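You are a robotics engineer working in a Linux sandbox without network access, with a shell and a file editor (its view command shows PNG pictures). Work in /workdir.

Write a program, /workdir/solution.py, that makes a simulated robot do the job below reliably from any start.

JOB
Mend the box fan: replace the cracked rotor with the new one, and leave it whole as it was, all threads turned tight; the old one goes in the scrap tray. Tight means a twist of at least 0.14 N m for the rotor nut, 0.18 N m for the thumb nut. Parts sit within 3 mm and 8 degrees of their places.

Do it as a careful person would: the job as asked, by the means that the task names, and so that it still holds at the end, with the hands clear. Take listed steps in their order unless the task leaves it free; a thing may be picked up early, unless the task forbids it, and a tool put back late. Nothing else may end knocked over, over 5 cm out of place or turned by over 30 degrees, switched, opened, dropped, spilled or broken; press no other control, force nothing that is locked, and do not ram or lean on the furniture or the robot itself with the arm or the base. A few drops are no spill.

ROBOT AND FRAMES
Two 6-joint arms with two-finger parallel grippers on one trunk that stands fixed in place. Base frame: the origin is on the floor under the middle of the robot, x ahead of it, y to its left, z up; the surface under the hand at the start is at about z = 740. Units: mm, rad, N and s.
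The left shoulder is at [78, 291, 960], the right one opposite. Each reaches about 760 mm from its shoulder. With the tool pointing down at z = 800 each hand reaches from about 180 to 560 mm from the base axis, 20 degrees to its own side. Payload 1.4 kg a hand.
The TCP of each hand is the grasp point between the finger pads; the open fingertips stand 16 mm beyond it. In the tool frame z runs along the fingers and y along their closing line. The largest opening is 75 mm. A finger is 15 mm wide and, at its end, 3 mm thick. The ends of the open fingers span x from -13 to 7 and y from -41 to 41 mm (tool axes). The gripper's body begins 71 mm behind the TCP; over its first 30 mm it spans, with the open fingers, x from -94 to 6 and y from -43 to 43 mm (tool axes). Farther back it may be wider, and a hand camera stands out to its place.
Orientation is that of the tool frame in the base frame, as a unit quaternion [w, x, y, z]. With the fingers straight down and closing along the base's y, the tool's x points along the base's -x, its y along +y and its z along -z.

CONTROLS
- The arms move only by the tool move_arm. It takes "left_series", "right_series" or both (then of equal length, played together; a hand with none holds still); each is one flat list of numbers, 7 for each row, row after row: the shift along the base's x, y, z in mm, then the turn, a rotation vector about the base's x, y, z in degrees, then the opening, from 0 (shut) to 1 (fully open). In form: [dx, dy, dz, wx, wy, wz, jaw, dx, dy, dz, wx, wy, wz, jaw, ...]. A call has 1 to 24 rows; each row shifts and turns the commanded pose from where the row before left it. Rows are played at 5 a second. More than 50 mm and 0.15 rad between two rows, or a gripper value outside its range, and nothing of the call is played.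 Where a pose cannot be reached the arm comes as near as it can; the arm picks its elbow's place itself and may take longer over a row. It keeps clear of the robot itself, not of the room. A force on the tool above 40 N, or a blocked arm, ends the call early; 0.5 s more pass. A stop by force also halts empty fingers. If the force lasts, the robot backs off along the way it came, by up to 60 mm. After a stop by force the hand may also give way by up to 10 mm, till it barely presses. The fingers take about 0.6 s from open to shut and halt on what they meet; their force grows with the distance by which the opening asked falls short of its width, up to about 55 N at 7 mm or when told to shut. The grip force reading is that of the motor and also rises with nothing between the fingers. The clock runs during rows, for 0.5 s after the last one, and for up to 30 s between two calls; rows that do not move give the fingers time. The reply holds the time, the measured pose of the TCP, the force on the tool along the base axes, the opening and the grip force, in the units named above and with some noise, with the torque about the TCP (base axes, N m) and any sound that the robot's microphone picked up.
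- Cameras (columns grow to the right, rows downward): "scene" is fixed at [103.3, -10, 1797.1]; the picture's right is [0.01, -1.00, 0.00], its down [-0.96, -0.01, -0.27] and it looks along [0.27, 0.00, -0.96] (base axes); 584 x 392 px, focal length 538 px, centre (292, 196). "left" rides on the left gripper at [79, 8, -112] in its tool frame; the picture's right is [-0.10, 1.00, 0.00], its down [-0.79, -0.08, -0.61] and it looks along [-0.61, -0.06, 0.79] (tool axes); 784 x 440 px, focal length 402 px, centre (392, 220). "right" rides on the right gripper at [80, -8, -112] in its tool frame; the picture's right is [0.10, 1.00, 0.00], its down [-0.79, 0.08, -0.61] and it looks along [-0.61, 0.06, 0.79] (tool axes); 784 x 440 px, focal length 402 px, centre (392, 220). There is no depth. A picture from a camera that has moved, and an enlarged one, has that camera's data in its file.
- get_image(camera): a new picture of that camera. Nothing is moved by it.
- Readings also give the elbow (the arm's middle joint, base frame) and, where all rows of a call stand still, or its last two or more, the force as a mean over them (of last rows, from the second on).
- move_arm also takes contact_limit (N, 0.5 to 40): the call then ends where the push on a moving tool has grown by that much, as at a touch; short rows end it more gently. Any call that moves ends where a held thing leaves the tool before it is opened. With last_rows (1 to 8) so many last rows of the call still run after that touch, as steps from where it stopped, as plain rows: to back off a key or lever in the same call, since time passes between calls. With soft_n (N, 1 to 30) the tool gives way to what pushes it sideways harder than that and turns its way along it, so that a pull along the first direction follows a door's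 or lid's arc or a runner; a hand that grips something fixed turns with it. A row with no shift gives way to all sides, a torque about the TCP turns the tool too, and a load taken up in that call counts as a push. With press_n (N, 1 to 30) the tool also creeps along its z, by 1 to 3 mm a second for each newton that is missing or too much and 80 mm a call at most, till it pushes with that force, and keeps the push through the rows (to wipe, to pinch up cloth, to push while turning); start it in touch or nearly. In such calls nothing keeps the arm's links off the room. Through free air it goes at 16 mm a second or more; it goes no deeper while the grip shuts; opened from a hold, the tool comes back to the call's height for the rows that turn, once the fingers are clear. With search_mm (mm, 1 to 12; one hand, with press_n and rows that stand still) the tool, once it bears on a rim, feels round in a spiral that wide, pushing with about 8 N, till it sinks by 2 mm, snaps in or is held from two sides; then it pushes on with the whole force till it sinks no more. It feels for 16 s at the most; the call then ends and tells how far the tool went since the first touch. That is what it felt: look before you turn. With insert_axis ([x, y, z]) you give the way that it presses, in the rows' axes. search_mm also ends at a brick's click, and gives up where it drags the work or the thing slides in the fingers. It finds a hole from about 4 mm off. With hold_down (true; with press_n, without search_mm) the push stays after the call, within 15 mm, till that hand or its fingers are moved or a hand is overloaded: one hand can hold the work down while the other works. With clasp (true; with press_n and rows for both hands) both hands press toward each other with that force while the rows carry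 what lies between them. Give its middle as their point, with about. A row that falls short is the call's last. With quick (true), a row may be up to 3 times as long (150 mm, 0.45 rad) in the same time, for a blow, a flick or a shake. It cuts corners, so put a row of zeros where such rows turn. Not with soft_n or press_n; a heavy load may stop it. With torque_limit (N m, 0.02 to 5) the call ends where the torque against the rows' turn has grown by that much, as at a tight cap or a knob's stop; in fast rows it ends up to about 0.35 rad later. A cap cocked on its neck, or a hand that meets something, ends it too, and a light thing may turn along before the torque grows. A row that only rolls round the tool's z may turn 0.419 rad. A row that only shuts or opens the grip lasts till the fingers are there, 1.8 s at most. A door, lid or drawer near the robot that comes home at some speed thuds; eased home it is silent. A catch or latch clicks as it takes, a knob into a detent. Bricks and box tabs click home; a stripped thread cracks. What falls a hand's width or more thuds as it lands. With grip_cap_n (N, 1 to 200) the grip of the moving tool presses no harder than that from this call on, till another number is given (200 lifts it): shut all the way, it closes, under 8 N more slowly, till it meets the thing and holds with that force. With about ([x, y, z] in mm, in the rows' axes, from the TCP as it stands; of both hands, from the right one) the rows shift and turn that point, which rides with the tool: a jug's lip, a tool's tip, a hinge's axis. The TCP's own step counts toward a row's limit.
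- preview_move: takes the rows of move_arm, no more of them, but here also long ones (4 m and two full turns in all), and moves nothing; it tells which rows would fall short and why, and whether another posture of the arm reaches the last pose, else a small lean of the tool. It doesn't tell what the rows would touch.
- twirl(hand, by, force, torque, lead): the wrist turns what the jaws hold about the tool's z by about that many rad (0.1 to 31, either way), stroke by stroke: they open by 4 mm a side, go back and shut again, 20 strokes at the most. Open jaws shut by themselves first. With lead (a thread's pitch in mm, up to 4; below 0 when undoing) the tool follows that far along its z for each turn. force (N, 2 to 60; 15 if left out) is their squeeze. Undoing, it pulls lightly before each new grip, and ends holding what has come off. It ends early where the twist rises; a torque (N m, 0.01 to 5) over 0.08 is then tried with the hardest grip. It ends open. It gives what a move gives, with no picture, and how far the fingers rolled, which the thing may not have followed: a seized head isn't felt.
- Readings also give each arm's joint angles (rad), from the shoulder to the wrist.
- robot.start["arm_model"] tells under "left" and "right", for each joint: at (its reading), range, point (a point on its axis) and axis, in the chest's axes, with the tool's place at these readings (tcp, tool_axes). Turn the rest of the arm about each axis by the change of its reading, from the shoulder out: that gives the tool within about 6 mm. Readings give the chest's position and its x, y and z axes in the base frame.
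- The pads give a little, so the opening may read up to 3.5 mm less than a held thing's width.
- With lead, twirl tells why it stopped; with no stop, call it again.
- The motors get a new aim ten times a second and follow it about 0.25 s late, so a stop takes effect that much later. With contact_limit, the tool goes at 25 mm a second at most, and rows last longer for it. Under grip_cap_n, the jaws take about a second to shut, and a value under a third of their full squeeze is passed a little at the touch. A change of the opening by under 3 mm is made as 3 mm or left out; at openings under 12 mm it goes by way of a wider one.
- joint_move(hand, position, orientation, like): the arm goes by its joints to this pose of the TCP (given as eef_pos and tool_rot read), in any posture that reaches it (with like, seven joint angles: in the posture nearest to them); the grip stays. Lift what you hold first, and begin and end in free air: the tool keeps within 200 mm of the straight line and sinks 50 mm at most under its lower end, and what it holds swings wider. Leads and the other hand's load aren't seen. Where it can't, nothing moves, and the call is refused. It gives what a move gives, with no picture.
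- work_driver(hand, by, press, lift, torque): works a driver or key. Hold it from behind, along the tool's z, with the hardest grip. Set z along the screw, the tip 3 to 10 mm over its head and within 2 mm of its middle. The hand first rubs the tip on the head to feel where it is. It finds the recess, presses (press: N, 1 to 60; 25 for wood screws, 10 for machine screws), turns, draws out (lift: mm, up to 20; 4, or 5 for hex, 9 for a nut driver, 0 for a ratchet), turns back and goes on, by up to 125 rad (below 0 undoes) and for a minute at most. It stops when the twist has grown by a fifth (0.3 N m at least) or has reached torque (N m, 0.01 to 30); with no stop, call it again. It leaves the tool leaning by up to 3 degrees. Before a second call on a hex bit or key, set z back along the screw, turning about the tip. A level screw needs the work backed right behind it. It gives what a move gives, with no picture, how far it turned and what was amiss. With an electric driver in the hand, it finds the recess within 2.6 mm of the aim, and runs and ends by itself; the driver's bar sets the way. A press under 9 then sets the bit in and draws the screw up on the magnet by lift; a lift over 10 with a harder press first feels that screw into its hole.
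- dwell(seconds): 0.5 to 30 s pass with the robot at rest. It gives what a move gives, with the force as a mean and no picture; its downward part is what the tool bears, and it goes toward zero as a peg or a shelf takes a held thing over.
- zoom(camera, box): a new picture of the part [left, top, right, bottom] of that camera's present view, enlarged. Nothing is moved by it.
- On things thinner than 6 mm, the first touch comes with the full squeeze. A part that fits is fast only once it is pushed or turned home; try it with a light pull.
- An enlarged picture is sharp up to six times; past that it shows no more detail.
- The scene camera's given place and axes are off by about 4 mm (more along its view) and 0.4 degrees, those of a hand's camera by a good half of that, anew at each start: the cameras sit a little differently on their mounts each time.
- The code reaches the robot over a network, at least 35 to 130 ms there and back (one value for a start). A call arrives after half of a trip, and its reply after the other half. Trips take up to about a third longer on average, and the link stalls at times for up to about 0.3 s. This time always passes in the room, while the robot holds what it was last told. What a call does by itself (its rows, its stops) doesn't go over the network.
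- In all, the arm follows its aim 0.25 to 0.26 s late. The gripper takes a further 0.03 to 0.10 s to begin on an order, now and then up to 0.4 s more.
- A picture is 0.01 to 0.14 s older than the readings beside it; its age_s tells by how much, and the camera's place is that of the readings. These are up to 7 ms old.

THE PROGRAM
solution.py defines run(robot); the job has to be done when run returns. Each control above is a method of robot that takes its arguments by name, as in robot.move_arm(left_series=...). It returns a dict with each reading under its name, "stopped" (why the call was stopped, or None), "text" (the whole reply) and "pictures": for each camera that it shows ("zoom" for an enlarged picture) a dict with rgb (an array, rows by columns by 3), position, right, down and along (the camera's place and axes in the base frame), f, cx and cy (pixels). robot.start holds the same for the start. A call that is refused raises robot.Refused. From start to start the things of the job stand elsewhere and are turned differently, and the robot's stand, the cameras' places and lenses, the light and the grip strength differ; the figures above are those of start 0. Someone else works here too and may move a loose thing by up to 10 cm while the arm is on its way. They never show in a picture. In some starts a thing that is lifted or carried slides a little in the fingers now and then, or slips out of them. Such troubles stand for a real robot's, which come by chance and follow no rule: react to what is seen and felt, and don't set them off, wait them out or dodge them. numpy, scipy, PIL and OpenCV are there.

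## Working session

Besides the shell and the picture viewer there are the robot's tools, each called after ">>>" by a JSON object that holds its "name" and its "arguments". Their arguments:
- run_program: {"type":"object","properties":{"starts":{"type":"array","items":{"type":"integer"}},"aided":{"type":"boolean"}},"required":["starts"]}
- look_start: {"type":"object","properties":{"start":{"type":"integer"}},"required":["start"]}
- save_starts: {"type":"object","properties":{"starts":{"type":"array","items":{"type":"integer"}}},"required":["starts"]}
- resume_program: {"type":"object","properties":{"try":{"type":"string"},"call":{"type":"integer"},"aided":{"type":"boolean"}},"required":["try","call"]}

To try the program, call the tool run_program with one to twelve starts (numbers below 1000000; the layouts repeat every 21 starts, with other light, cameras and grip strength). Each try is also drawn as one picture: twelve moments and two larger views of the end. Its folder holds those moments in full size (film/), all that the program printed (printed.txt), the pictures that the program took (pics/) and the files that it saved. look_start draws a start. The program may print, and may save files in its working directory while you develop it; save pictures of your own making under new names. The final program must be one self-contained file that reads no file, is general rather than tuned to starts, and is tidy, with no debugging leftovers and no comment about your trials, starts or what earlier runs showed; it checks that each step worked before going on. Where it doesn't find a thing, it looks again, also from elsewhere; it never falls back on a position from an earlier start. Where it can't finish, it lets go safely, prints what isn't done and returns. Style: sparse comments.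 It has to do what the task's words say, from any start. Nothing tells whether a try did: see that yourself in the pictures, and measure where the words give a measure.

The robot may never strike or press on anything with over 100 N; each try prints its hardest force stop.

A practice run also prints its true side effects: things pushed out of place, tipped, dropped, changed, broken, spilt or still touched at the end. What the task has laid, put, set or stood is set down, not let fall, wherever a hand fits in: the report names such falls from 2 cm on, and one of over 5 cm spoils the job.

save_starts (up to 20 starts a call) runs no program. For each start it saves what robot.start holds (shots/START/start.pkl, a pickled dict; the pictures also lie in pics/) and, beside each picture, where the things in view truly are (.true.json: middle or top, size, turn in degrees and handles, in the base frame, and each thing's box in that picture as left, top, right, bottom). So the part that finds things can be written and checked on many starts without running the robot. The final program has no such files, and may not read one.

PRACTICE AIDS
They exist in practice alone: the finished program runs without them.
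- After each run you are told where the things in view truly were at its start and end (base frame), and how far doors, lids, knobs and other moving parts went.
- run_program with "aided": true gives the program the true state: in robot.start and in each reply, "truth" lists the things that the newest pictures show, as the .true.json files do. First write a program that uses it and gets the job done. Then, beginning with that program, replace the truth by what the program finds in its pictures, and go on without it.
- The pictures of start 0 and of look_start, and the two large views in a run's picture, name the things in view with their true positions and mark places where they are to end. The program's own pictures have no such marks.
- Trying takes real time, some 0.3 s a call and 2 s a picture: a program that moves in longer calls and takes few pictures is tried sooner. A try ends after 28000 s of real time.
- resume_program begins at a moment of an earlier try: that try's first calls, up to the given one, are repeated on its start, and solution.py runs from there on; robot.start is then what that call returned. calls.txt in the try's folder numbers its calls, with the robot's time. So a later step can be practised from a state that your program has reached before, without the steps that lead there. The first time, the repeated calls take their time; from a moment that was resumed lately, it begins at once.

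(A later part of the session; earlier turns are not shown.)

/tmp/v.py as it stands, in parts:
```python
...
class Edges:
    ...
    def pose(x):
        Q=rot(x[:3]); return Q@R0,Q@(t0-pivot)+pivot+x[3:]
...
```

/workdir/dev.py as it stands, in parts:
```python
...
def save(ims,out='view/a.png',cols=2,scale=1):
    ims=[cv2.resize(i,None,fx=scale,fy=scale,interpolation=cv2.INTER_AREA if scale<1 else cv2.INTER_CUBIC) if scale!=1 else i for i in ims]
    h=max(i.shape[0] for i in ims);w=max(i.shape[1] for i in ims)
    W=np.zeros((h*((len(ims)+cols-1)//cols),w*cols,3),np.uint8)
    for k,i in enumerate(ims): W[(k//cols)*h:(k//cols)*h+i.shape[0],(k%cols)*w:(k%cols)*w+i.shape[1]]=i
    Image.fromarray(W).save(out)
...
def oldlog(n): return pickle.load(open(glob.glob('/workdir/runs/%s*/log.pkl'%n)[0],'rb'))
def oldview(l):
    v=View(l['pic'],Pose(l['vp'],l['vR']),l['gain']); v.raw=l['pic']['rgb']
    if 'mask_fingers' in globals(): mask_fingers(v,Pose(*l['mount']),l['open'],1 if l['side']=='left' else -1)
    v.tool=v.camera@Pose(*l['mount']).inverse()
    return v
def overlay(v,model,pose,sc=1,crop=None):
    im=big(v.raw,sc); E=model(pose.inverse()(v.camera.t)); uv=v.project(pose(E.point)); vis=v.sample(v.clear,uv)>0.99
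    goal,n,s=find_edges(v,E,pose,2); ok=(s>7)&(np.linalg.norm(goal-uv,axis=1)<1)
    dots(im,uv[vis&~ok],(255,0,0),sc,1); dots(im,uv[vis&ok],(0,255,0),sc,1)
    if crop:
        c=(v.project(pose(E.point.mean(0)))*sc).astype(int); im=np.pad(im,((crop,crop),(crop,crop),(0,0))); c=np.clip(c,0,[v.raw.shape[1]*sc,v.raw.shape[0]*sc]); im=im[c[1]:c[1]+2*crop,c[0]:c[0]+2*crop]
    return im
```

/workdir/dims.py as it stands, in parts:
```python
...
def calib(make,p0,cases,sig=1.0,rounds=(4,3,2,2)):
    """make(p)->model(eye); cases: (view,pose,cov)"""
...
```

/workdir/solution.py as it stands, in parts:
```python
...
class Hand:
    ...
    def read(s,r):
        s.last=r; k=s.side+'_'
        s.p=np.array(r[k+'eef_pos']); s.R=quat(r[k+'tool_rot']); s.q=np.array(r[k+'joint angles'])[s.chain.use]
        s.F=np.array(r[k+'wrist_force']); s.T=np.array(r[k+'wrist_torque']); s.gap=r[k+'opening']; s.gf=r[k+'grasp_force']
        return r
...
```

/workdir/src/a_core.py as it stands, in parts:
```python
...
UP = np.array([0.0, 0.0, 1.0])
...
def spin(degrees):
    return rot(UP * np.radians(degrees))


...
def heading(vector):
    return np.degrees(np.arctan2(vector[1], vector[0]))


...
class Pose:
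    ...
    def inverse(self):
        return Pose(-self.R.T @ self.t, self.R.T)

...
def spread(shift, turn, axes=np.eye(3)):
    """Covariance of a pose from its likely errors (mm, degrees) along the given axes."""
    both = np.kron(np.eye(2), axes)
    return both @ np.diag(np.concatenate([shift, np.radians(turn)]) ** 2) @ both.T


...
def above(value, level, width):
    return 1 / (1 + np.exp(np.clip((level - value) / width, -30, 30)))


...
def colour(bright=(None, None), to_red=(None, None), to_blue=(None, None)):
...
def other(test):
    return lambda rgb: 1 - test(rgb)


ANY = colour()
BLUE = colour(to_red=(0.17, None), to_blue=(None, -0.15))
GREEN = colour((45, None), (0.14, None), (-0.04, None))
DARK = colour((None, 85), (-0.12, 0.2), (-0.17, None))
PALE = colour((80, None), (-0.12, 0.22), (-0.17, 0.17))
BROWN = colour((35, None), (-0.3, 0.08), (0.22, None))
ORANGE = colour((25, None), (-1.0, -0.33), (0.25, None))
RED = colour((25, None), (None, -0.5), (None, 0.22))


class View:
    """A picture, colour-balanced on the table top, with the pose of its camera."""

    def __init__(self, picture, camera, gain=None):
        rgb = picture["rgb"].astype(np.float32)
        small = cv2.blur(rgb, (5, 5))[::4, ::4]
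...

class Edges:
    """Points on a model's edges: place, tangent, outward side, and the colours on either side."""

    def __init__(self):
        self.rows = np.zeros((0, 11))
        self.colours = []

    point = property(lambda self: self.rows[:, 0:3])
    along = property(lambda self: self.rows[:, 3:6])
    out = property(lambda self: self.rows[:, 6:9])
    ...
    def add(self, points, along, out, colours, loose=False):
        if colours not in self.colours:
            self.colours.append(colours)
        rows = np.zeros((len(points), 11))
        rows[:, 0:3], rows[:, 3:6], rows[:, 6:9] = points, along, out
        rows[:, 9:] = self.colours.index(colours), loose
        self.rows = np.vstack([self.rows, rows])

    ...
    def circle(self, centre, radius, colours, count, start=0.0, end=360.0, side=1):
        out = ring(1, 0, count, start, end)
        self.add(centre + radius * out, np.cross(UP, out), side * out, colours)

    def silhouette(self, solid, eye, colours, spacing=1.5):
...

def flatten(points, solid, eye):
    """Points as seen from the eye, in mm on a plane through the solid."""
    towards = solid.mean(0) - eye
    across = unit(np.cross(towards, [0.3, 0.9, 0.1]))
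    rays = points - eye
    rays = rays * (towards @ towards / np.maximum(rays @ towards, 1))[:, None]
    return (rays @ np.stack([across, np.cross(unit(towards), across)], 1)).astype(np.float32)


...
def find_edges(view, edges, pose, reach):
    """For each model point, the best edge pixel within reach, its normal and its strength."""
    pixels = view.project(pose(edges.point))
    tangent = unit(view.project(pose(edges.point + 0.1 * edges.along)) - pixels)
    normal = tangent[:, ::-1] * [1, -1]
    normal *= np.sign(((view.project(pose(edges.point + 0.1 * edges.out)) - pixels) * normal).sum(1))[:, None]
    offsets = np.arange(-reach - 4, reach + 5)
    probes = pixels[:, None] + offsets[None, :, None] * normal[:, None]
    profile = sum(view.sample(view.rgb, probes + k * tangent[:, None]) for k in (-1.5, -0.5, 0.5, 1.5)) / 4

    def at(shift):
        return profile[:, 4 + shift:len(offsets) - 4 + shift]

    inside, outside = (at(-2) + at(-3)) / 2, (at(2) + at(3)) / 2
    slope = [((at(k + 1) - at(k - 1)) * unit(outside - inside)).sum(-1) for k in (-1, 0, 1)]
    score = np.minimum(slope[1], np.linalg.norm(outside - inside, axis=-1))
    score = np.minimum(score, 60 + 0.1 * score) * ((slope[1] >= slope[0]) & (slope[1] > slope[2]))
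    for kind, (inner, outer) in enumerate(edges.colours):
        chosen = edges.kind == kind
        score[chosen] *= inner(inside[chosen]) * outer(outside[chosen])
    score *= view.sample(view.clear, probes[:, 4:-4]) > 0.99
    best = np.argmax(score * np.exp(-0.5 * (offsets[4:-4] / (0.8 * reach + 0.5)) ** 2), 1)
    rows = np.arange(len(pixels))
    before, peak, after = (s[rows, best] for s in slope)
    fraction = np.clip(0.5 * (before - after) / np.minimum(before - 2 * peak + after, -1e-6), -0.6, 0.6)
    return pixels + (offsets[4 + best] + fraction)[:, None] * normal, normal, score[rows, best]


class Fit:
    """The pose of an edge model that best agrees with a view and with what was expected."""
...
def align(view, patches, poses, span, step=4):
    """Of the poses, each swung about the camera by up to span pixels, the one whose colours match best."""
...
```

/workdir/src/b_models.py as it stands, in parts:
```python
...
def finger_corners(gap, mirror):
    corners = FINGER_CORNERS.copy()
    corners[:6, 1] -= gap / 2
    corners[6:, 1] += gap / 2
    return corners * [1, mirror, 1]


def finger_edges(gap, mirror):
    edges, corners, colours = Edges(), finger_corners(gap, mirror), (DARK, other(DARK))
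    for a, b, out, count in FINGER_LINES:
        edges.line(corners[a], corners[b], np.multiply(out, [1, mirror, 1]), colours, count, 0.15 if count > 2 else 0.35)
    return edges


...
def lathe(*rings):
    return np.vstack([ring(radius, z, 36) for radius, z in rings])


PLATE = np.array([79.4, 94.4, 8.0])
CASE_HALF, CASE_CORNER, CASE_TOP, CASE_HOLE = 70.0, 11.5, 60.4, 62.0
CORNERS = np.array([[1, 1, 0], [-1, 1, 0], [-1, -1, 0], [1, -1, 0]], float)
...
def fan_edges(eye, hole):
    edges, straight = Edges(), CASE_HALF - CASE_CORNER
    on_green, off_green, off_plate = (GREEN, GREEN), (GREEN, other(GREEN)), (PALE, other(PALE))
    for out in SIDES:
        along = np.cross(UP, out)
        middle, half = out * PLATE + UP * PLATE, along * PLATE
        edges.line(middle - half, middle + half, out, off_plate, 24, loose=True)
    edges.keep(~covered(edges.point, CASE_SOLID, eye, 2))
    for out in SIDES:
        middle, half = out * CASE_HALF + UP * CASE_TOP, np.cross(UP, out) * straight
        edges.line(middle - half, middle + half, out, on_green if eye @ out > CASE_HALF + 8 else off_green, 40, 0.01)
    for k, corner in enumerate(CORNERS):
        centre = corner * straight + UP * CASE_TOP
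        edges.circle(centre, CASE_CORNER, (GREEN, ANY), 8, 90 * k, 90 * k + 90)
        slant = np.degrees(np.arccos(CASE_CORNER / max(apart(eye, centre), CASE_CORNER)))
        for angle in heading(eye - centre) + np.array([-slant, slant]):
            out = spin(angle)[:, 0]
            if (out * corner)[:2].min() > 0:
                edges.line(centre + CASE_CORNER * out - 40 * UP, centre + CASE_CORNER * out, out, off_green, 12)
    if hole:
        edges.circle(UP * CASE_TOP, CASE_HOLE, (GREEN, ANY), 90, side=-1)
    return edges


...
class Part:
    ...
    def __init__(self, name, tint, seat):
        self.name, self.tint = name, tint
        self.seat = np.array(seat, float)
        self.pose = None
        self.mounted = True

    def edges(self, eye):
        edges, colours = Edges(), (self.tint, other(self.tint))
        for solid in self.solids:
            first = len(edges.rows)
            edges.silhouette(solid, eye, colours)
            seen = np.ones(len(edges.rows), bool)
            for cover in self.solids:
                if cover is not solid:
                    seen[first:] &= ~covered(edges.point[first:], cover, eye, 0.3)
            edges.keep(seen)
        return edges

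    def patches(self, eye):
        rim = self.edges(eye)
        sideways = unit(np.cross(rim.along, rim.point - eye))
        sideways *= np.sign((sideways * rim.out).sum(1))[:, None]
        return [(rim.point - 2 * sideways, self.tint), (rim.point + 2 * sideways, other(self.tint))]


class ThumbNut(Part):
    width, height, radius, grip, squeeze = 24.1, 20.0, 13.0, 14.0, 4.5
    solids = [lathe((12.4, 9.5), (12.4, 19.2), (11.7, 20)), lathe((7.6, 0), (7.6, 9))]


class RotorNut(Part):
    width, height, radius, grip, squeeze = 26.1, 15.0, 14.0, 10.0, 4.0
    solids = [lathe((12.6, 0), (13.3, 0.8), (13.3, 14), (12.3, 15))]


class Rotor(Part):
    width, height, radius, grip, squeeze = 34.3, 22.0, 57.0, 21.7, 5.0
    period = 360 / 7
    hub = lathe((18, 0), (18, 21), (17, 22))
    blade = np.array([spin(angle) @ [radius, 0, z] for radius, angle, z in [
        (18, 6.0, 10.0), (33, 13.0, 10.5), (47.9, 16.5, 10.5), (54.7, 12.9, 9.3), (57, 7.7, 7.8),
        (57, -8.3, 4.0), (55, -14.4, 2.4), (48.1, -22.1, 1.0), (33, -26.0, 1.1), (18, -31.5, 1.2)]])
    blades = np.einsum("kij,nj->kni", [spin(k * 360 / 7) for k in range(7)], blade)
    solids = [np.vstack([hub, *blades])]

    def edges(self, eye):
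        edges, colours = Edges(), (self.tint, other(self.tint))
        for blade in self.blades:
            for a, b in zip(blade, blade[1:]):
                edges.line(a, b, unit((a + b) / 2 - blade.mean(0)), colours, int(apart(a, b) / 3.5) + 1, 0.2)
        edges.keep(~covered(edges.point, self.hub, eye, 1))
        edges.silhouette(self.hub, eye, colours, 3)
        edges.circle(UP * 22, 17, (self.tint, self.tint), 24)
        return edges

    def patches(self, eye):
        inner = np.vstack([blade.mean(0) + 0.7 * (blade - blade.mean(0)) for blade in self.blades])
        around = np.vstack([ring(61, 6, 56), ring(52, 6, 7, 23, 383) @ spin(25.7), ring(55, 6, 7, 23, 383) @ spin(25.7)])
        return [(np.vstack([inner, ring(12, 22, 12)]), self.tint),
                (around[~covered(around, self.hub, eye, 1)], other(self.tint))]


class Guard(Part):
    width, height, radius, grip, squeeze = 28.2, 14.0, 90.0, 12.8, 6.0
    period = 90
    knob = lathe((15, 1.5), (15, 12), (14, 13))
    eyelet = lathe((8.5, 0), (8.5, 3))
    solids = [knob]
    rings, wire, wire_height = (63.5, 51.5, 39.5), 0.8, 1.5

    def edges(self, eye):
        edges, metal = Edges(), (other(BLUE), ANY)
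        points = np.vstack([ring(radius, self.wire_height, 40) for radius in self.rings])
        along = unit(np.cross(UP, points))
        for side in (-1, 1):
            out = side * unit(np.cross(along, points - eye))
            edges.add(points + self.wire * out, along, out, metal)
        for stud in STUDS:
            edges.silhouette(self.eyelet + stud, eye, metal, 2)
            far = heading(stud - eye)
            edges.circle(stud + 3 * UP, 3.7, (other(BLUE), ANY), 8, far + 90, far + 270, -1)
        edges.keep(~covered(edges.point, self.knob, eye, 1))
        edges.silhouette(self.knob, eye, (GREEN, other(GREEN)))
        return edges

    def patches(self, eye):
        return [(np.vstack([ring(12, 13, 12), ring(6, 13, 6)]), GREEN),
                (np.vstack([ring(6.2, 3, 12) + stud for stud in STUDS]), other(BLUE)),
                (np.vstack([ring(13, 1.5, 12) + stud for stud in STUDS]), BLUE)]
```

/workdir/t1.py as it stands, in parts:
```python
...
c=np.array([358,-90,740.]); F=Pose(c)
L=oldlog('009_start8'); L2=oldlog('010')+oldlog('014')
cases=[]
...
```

View /workdir/view/a.png

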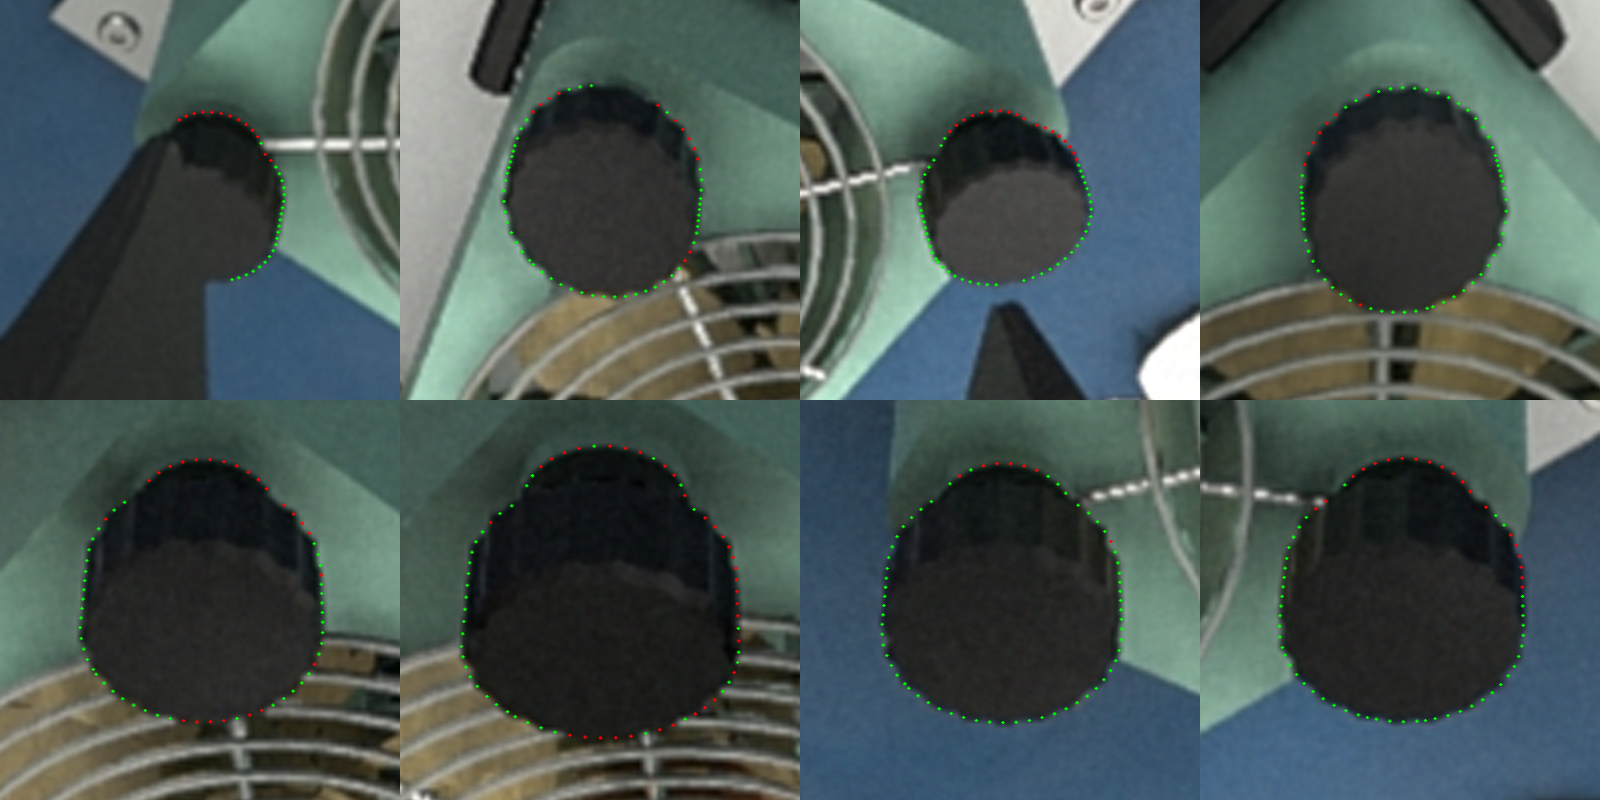

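```bash
cd /workdir && python3 - <<'E'
s=open('src/a_core.py').read()
s=s.replace('''ANY = colour()
''','''def between(inner, outer=None):
    """Test for an edge from one colour to another, or to anything else."""
    outer = outer or other(inner)
    return lambda inside, outside: inner(inside) * outer(outside)


ANY = colour()
''')
s=s.replace('''RED = colour((25, None), (None, -0.5), (None, 0.22))
''','''RED = colour((25, None), (None, -0.5), (None, 0.22))


def dark_rim(inside, outside):
    bright = inside.mean(-1)
    return np.maximum(DARK(inside), above(-bright, -26, 3)) * np.maximum(
        BLUE(outside) * above(bright, 26, 3), above(outside.mean(-1) - 1.2 * bright, 4, 2))
''')
s=s.replace('''    for kind, (inner, outer) in enumerate(edges.colours):
        chosen = edges.kind == kind
        score[chosen] *= inner(inside[chosen]) * outer(outside[chosen])
''','''    score *= np.sqrt(130 / np.clip((inside + outside).mean(-1), 40, 130))
    for kind, test in enumerate(edges.tests):
        chosen = edges.kind == kind
        score[chosen] *= test(inside[chosen], outside[chosen])
''')
s=s.replace('self.colours','self.tests').replace('and the colours on either side','and a test of the colours across')
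a=s.index('class Edges'); b=s.index('def flatten')
s=s[:a]+s[a:b].replace('colours,','test,').replace('colours)','test)').replace('if colours not','if test not')+s[b:]
open('src/a_core.py','w').write(s)
s=open('src/b_models.py').read()
s=s.replace("edges, corners, colours = Edges(), finger_corners(gap, mirror), (DARK, other(DARK))","edges, corners, rim = Edges(), finger_corners(gap, mirror), between(DARK)")
s=s.replace("[1, mirror, 1]), colours, count,","[1, mirror, 1]), rim, count,")
s=s.replace("(GREEN, GREEN), (GREEN, other(GREEN)), (PALE, other(PALE))","between(GREEN, GREEN), between(GREEN), between(PALE)")
s=s.replace("(GREEN, ANY)","between(GREEN, ANY)").replace("(self.tint, self.tint)","between(self.tint, self.tint)").replace("(GREEN, other(GREEN))","between(GREEN)")
s=s.replace("Edges(), (other(BLUE), ANY)","Edges(), between(other(BLUE), ANY)").replace("3.7, (other(BLUE), ANY),","3.7, metal,")
s=s.replace("edges, colours = Edges(), (self.tint, other(self.tint))","edges = Edges()").replace("eye, colours","eye, self.rim").replace("blade.mean(0)), colours,","blade.mean(0)), self.rim,")
s=s.replace("self.name, self.tint = name, tint\n","self.name, self.tint = name, tint\n        self.rim = dark_rim if tint is DARK else between(tint)\n")
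s=s.replace("[79.4, 94.4, 8.0]","[80.1, 94.8, 7.0]").replace("70.0, 11.5, 60.4, 62.0","70.0, 11.4, 60.4, 61.7")
s=s.replace("lathe((12.4, 9.5), (12.4, 19.2), (11.7, 20)), lathe((7.6, 0), (7.6, 9))","lathe((12.7, 9.7), (12.7, 18.9), (11.9, 19.7)), lathe((8.1, 0), (8.1, 9))")
open('src/b_models.py','w').write(s)
E
cat > t2.py <<'E'
from dims import *
c=np.array([358,-90,740.]); F=Pose(c)
def sighted(l,hole):
    v=oldview(l); f=Fit(v,lambda e:fan_edges(e,hole),F,spread([2,2,2],[1,1,1]),v.tool.t); v.camera=F@f.pose.inverse()@v.camera; return v
L=oldlog('009_start8'); L19=oldlog('019'); L10=oldlog('010'); L13=oldlog('013'); L15=oldlog('015'); L14=oldlog('014')
def guard(p):
    g=Guard('g',GREEN,[0,0,0]); g.rings=p[:3]; g.wire=p[3]; g.wire_height=p[4]; g.eyelet=lathe((p[5],0),(p[5],3)); g.knob=lathe((p[6],p[7]),(p[6],p[8]-1),(p[6]-1,p[8])); return g.edges
C=[(sighted(L[i],False),Pose(c+UP*60.4),spread([.6,.6,.1],[.1,.1,.5])) for i in (24,25,26)]
G=Guard('g',GREEN,[0,0,0])
for l,t in ((L[28],[249,-374,740]),(L19[1],[249,-374,740]),(L19[3],[249,-374,740]),(L19[6],[245,-372,841])):
    v=oldview(l); P=align(v,G.patches(0),[Pose(np.add(t,[0,0,z]),spin(a)) for a in range(-6,7,2) for z in (-4,0,4)],30,2)
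    f=Fit(v,G.edges,Pose(t),spread([6,6,6],[2,2,3]),np.array(t,float),P,(4,3,2,2)); print(f.good,f.visible,f.pose.t,f.pose.yaw,f.pose.tilt)
    C.append((v,f.pose,spread([2,2,2],[1,1,1])))
p,Ps=calib(guard,[63.5,51.5,39.5,.8,1.5,8.5,15,1.5,13],C,rounds=(3,3,2,2,2))
save([overlay(v,guard(p),P,2)[:640,250:1400] for (v,_,_),P in zip(C,Ps)][1::2]+[overlay(C[-1][0],guard(p),Ps[-1],2)[:640,250:1400]],cols=2,scale=0.8)
def rn(p):
    n=RotorNut('n',ORANGE,[0,0,0]); n.solids=[lathe((p[1],0),(p[0],0.8),(p[0],p[2]-1),(p[0]-1,p[2]))]; return n.edges
C=[(sighted(l,True),Pose(c+UP*44.2),spread([.2,.2,.1],[.1,.1,.01])) for l in (L[29],L[30],L10[1],L10[2],L10[3],L10[5])]
p,Ps=calib(rn,[13.3,12.6,15],C)
ims=[overlay(v,rn(p),P,4,200) for (v,_,_),P in zip(C,Ps)][2:]
R=Rotor('r',BROWN,[0,0,0]); W=Rotor('r',PALE,[0,0,0])
for part,v,t in ((R,sighted(L13[4],True),c+UP*22),(W,sighted(L15[6],True),c+UP*22),(W,oldview(L14[8]),np.array([369.5,128.2,744.5])),(W,oldview(L15[1]),np.array([372,127,832.]))):
    P=align(v,part.patches(v.camera.t-t),[Pose(t,spin(a)) for a in range(0,51,3)],12,2)
    f=Fit(v,part.edges,Pose(t,spin(P.yaw)),spread([3,3,3],[2,2,4]),t,P,(5,3,2,2)); print(f.good,f.visible,f.pose.t-t,f.pose.yaw,f.pose.tilt)
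    ims.append(overlay(v,part.edges,f.pose,1.3 and 2,300))
save([cv2.resize(i,(480,480)) for i in ims],'view/b.png',4)
E
python3 t2.py
```

```text
292 392 [ 247.39 -373.04  738.28] 0.08423482858863199 0.291089973023171
252 309 [ 247.78 -376.8   738.59] -0.001616076050997697 0.25541996759311203
225 394 [ 247.78 -375.62  737.38] 0.20709374227089852 0.9762189189248418
217 369 [ 245.25 -374.38  839.63] -2.250389369405547 0.6142957903423162
p [62.85 50.86 38.91  0.63  2.57  8.42 15.08 -0.02 13.1 ] rms 0.20526108516556654 2527
[[ 0.76  1.12 -0.34 -0.01  0.04  0.02]
 [ 0.61  0.94 -0.06  0.03  0.02  0.07]
 [ 0.61  0.97 -0.09  0.08 -0.02  0.08]
 [-0.77 -0.64  0.69  0.02  0.09  0.07]
 [-0.21 -0.17  0.73 -0.24  0.43  0.06]
 [-1.39 -0.93  0.58  0.16 -0.41 -0.13]
 [-0.85 -0.72  0.44  0.08 -0.04 -0.08]]
p [13.64 12.6  14.91] rms 0.209003808449161 484
[[-0.39 -0.04 -0.02 -0.   -0.    0.  ]
 [-0.05 -0.01 -0.69 -0.   -0.   -0.  ]
 [-0.01  0.03 -0.66  0.    0.   -0.  ]
 [ 0.01 -0.03 -0.5   0.   -0.    0.  ]
 [-0.4  -0.22 -0.    0.   -0.01  0.  ]
 [-0.49 -0.3  -0.    0.01 -0.01 -0.  ]]
179 272 [ 0.16 -0.02  1.  ] 4.6706651600734705 0.09661709452075237
189 250 [ 0.1  -0.11  1.09] 25.280355795280336 0.11407714212694944
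182 272 [ 0.1   0.4  -0.14] 44.19169107314944 0.6667743070458344
134 225 [-2.    1.51  0.42] 44.245877071740146 0.7706350369850677
```

View /workdir/view/a.png

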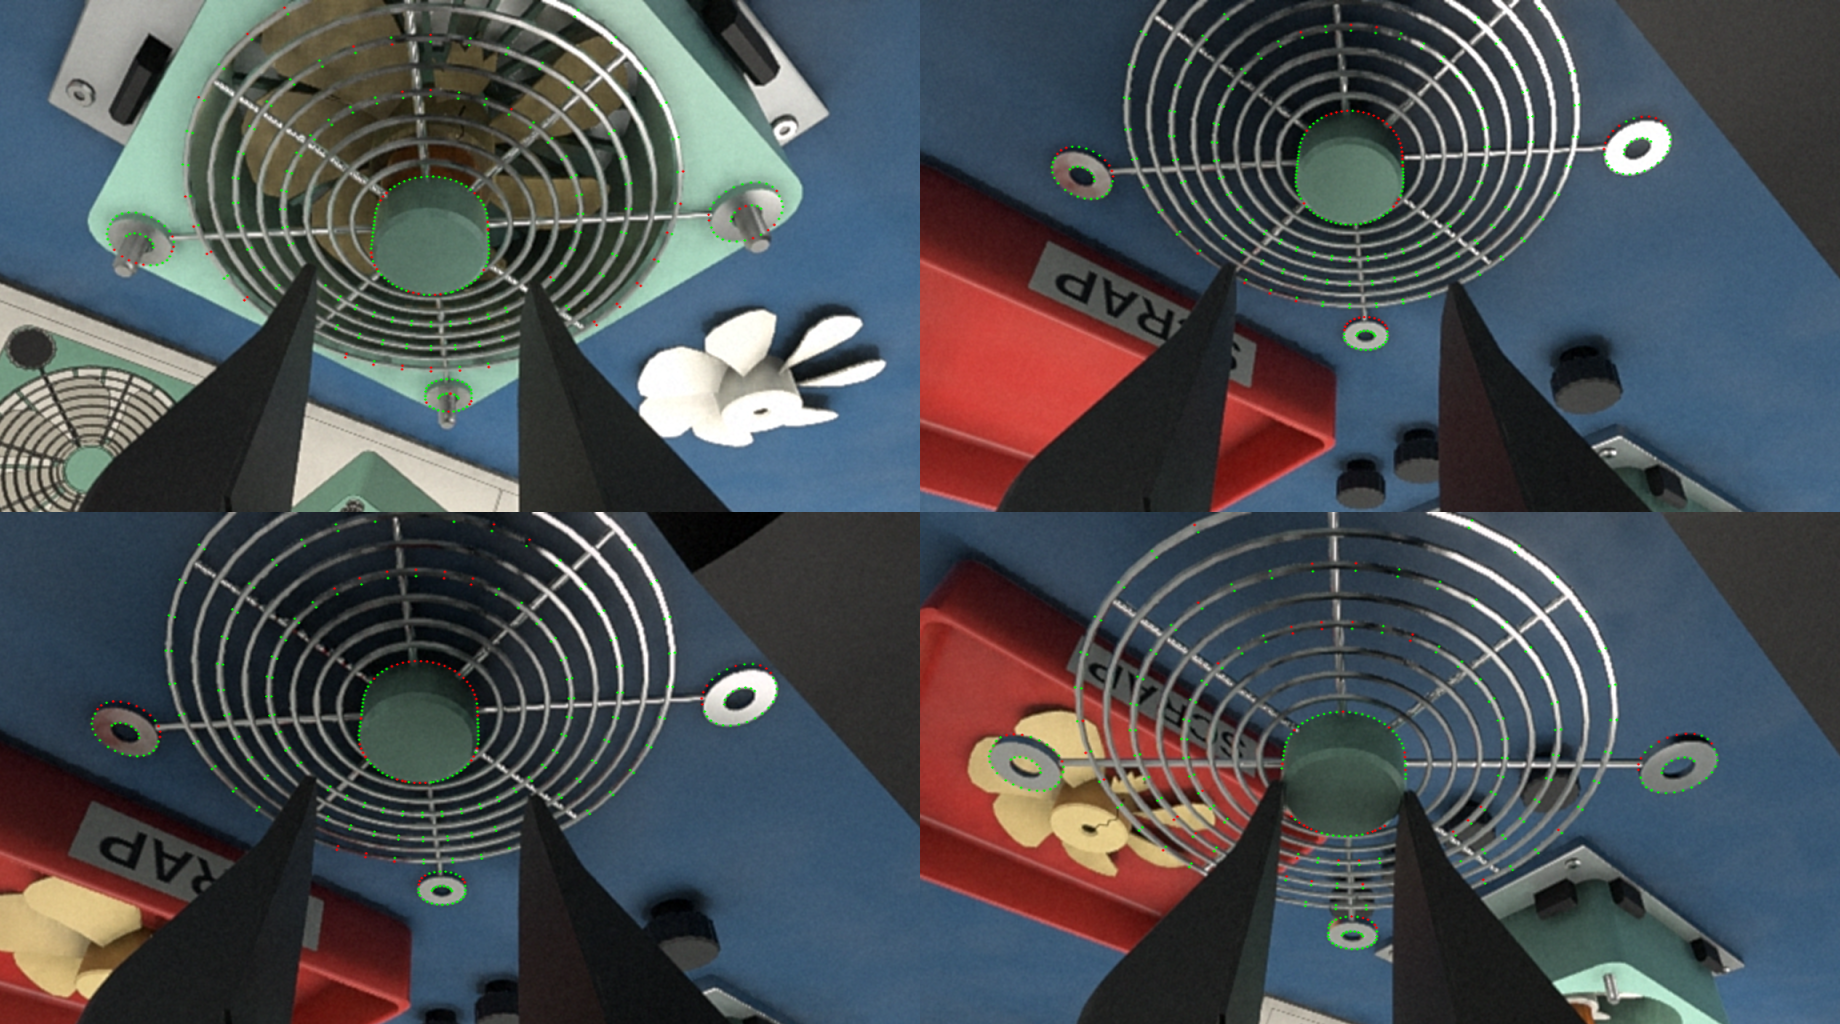

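View /workdir/view/b.png

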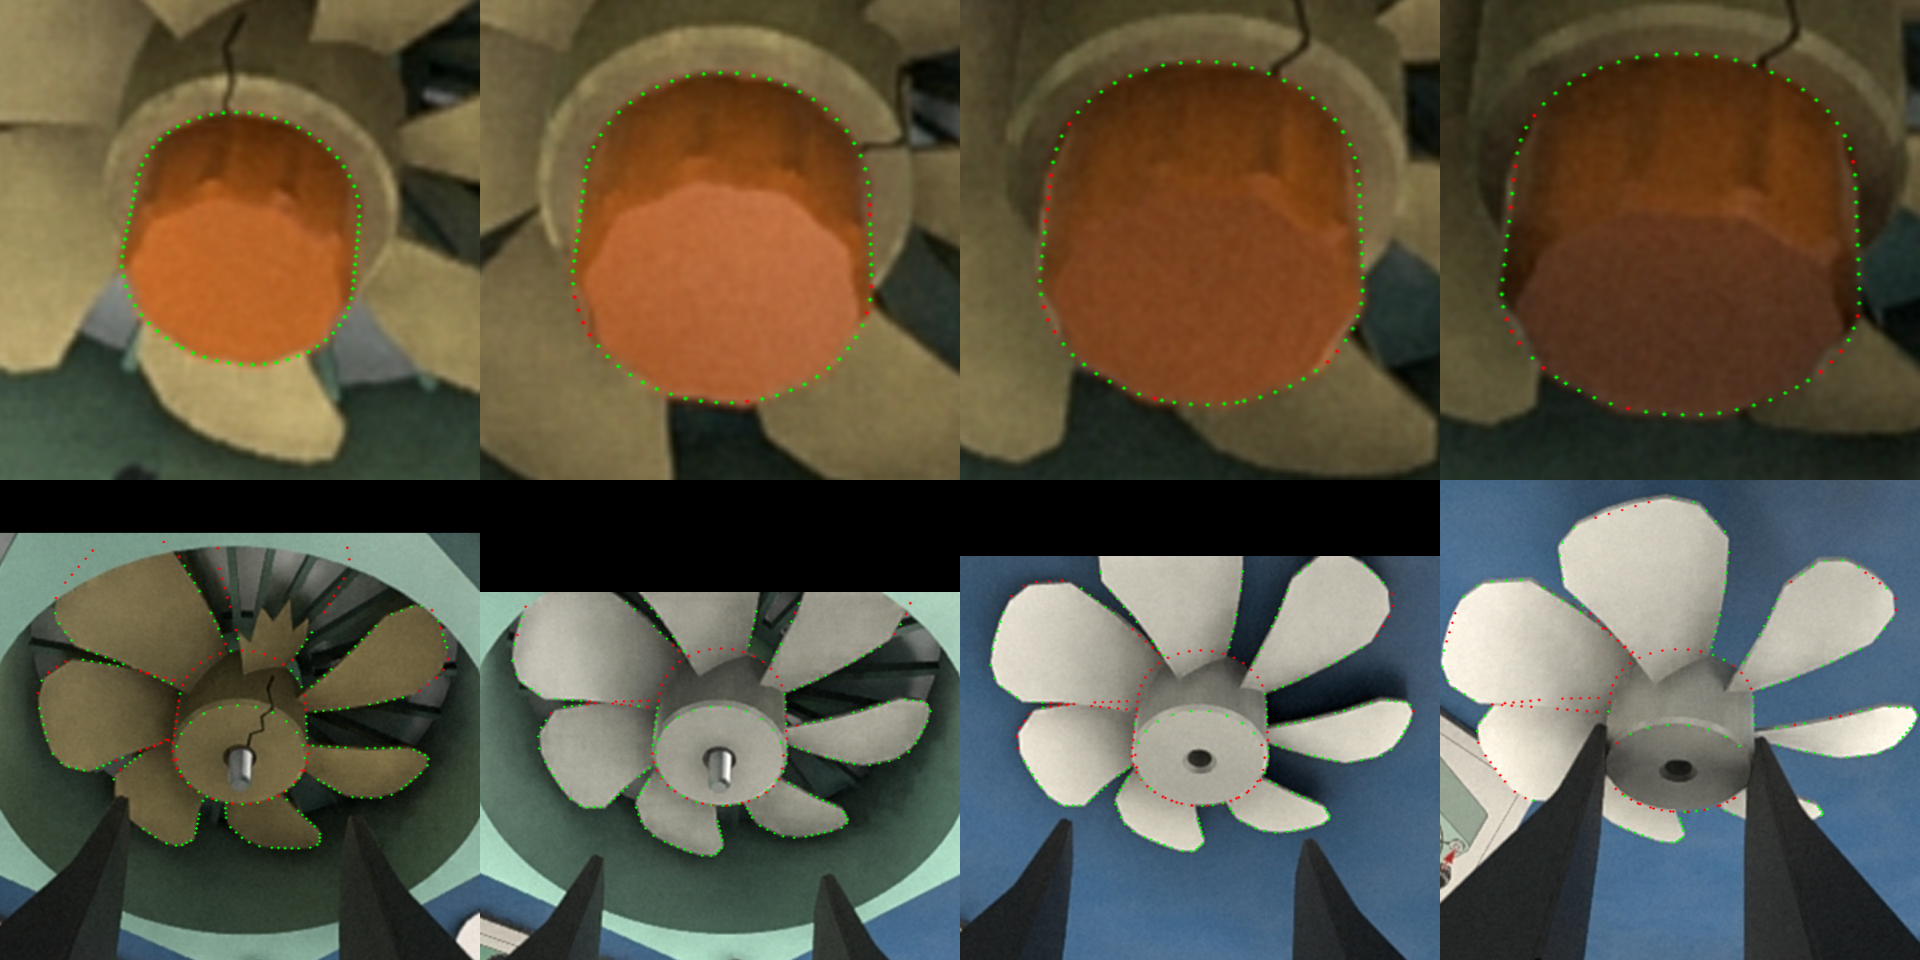

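```bash
cd /workdir && python3 - <<'E'
s=open('src/b_models.py').read()
s=s.replace('''            edges.silhouette(self.eyelet + stud, eye, metal, 2)
            far = heading(stud - eye)
            edges.circle(stud + 3 * UP, 3.7, metal, 8, far + 90, far + 270, -1)
''','''            edges.circle(stud + 3 * UP, self.eyelet[0], metal, 28)
            edges.circle(stud + 3 * UP, self.eyelet[1], metal, 12, side=-1)
''').replace("eyelet = lathe((8.5, 0), (8.5, 3))","eyelet = (8.5, 3.6)")
s=s.replace("(63.5, 51.5, 39.5), 0.8, 1.5","(62.9, 50.9, 38.9), 0.65, 2.5").replace("lathe((15, 1.5), (15, 12), (14, 13))","lathe((15, 0), (15, 12), (14, 13))")
s=s.replace("lathe((12.6, 0), (13.3, 0.8), (13.3, 14), (12.3, 15))","lathe((12.7, 0), (13.6, 0.8), (13.6, 14), (12.6, 15))")
s=s.replace("[radius, 0, z] for","[radius, 0, z + 0.3] for")
open('src/b_models.py','w').write(s)
s=open('t2.py').read()
s=s.replace("g.eyelet=lathe((p[5],0),(p[5],3))","g.eyelet=(p[5],p[9])").replace("[63.5,51.5,39.5,.8,1.5,8.5,15,1.5,13]","[62.9,50.9,38.9,.65,2.5,8.5,15,0,13,3.6]")
s=s[:s.index('def rn')]
open('t2.py','w').write(s)
E
python3 t2.py
```

```text
357 400 [ 246.67 -373.67  738.9 ] 0.1831943404667232 0.4306395225973451
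285 318 [ 247.51 -377.04  739.1 ] 0.051344982622533675 0.6401917033069274
347 401 [ 246.46 -376.54  737.88] 0.10969671618367498 0.5873976633447594
330 377 [ 244.43 -375.1   839.97] -2.2710553109634297 0.6469267193135941
p [62.88 50.88 38.93  0.62  2.75  8.53 15.08  0.1  13.31  3.51] rms 0.21107372308800648 2634
[[ 0.85  1.17 -0.64 -0.03  0.08 -0.  ]
 [ 0.65  0.98 -0.25  0.03  0.01  0.07]
 [ 0.67  1.02 -0.27  0.07 -0.06  0.03]
 [ 0.    0.03 -0.26 -0.05 -0.09 -0.01]
 [ 0.03  0.04 -0.17 -0.06 -0.02 -0.  ]
 [-0.03  0.02 -0.19 -0.03 -0.05 -0.03]
 [-0.01  0.03 -0.07 -0.03 -0.02 -0.04]]
```

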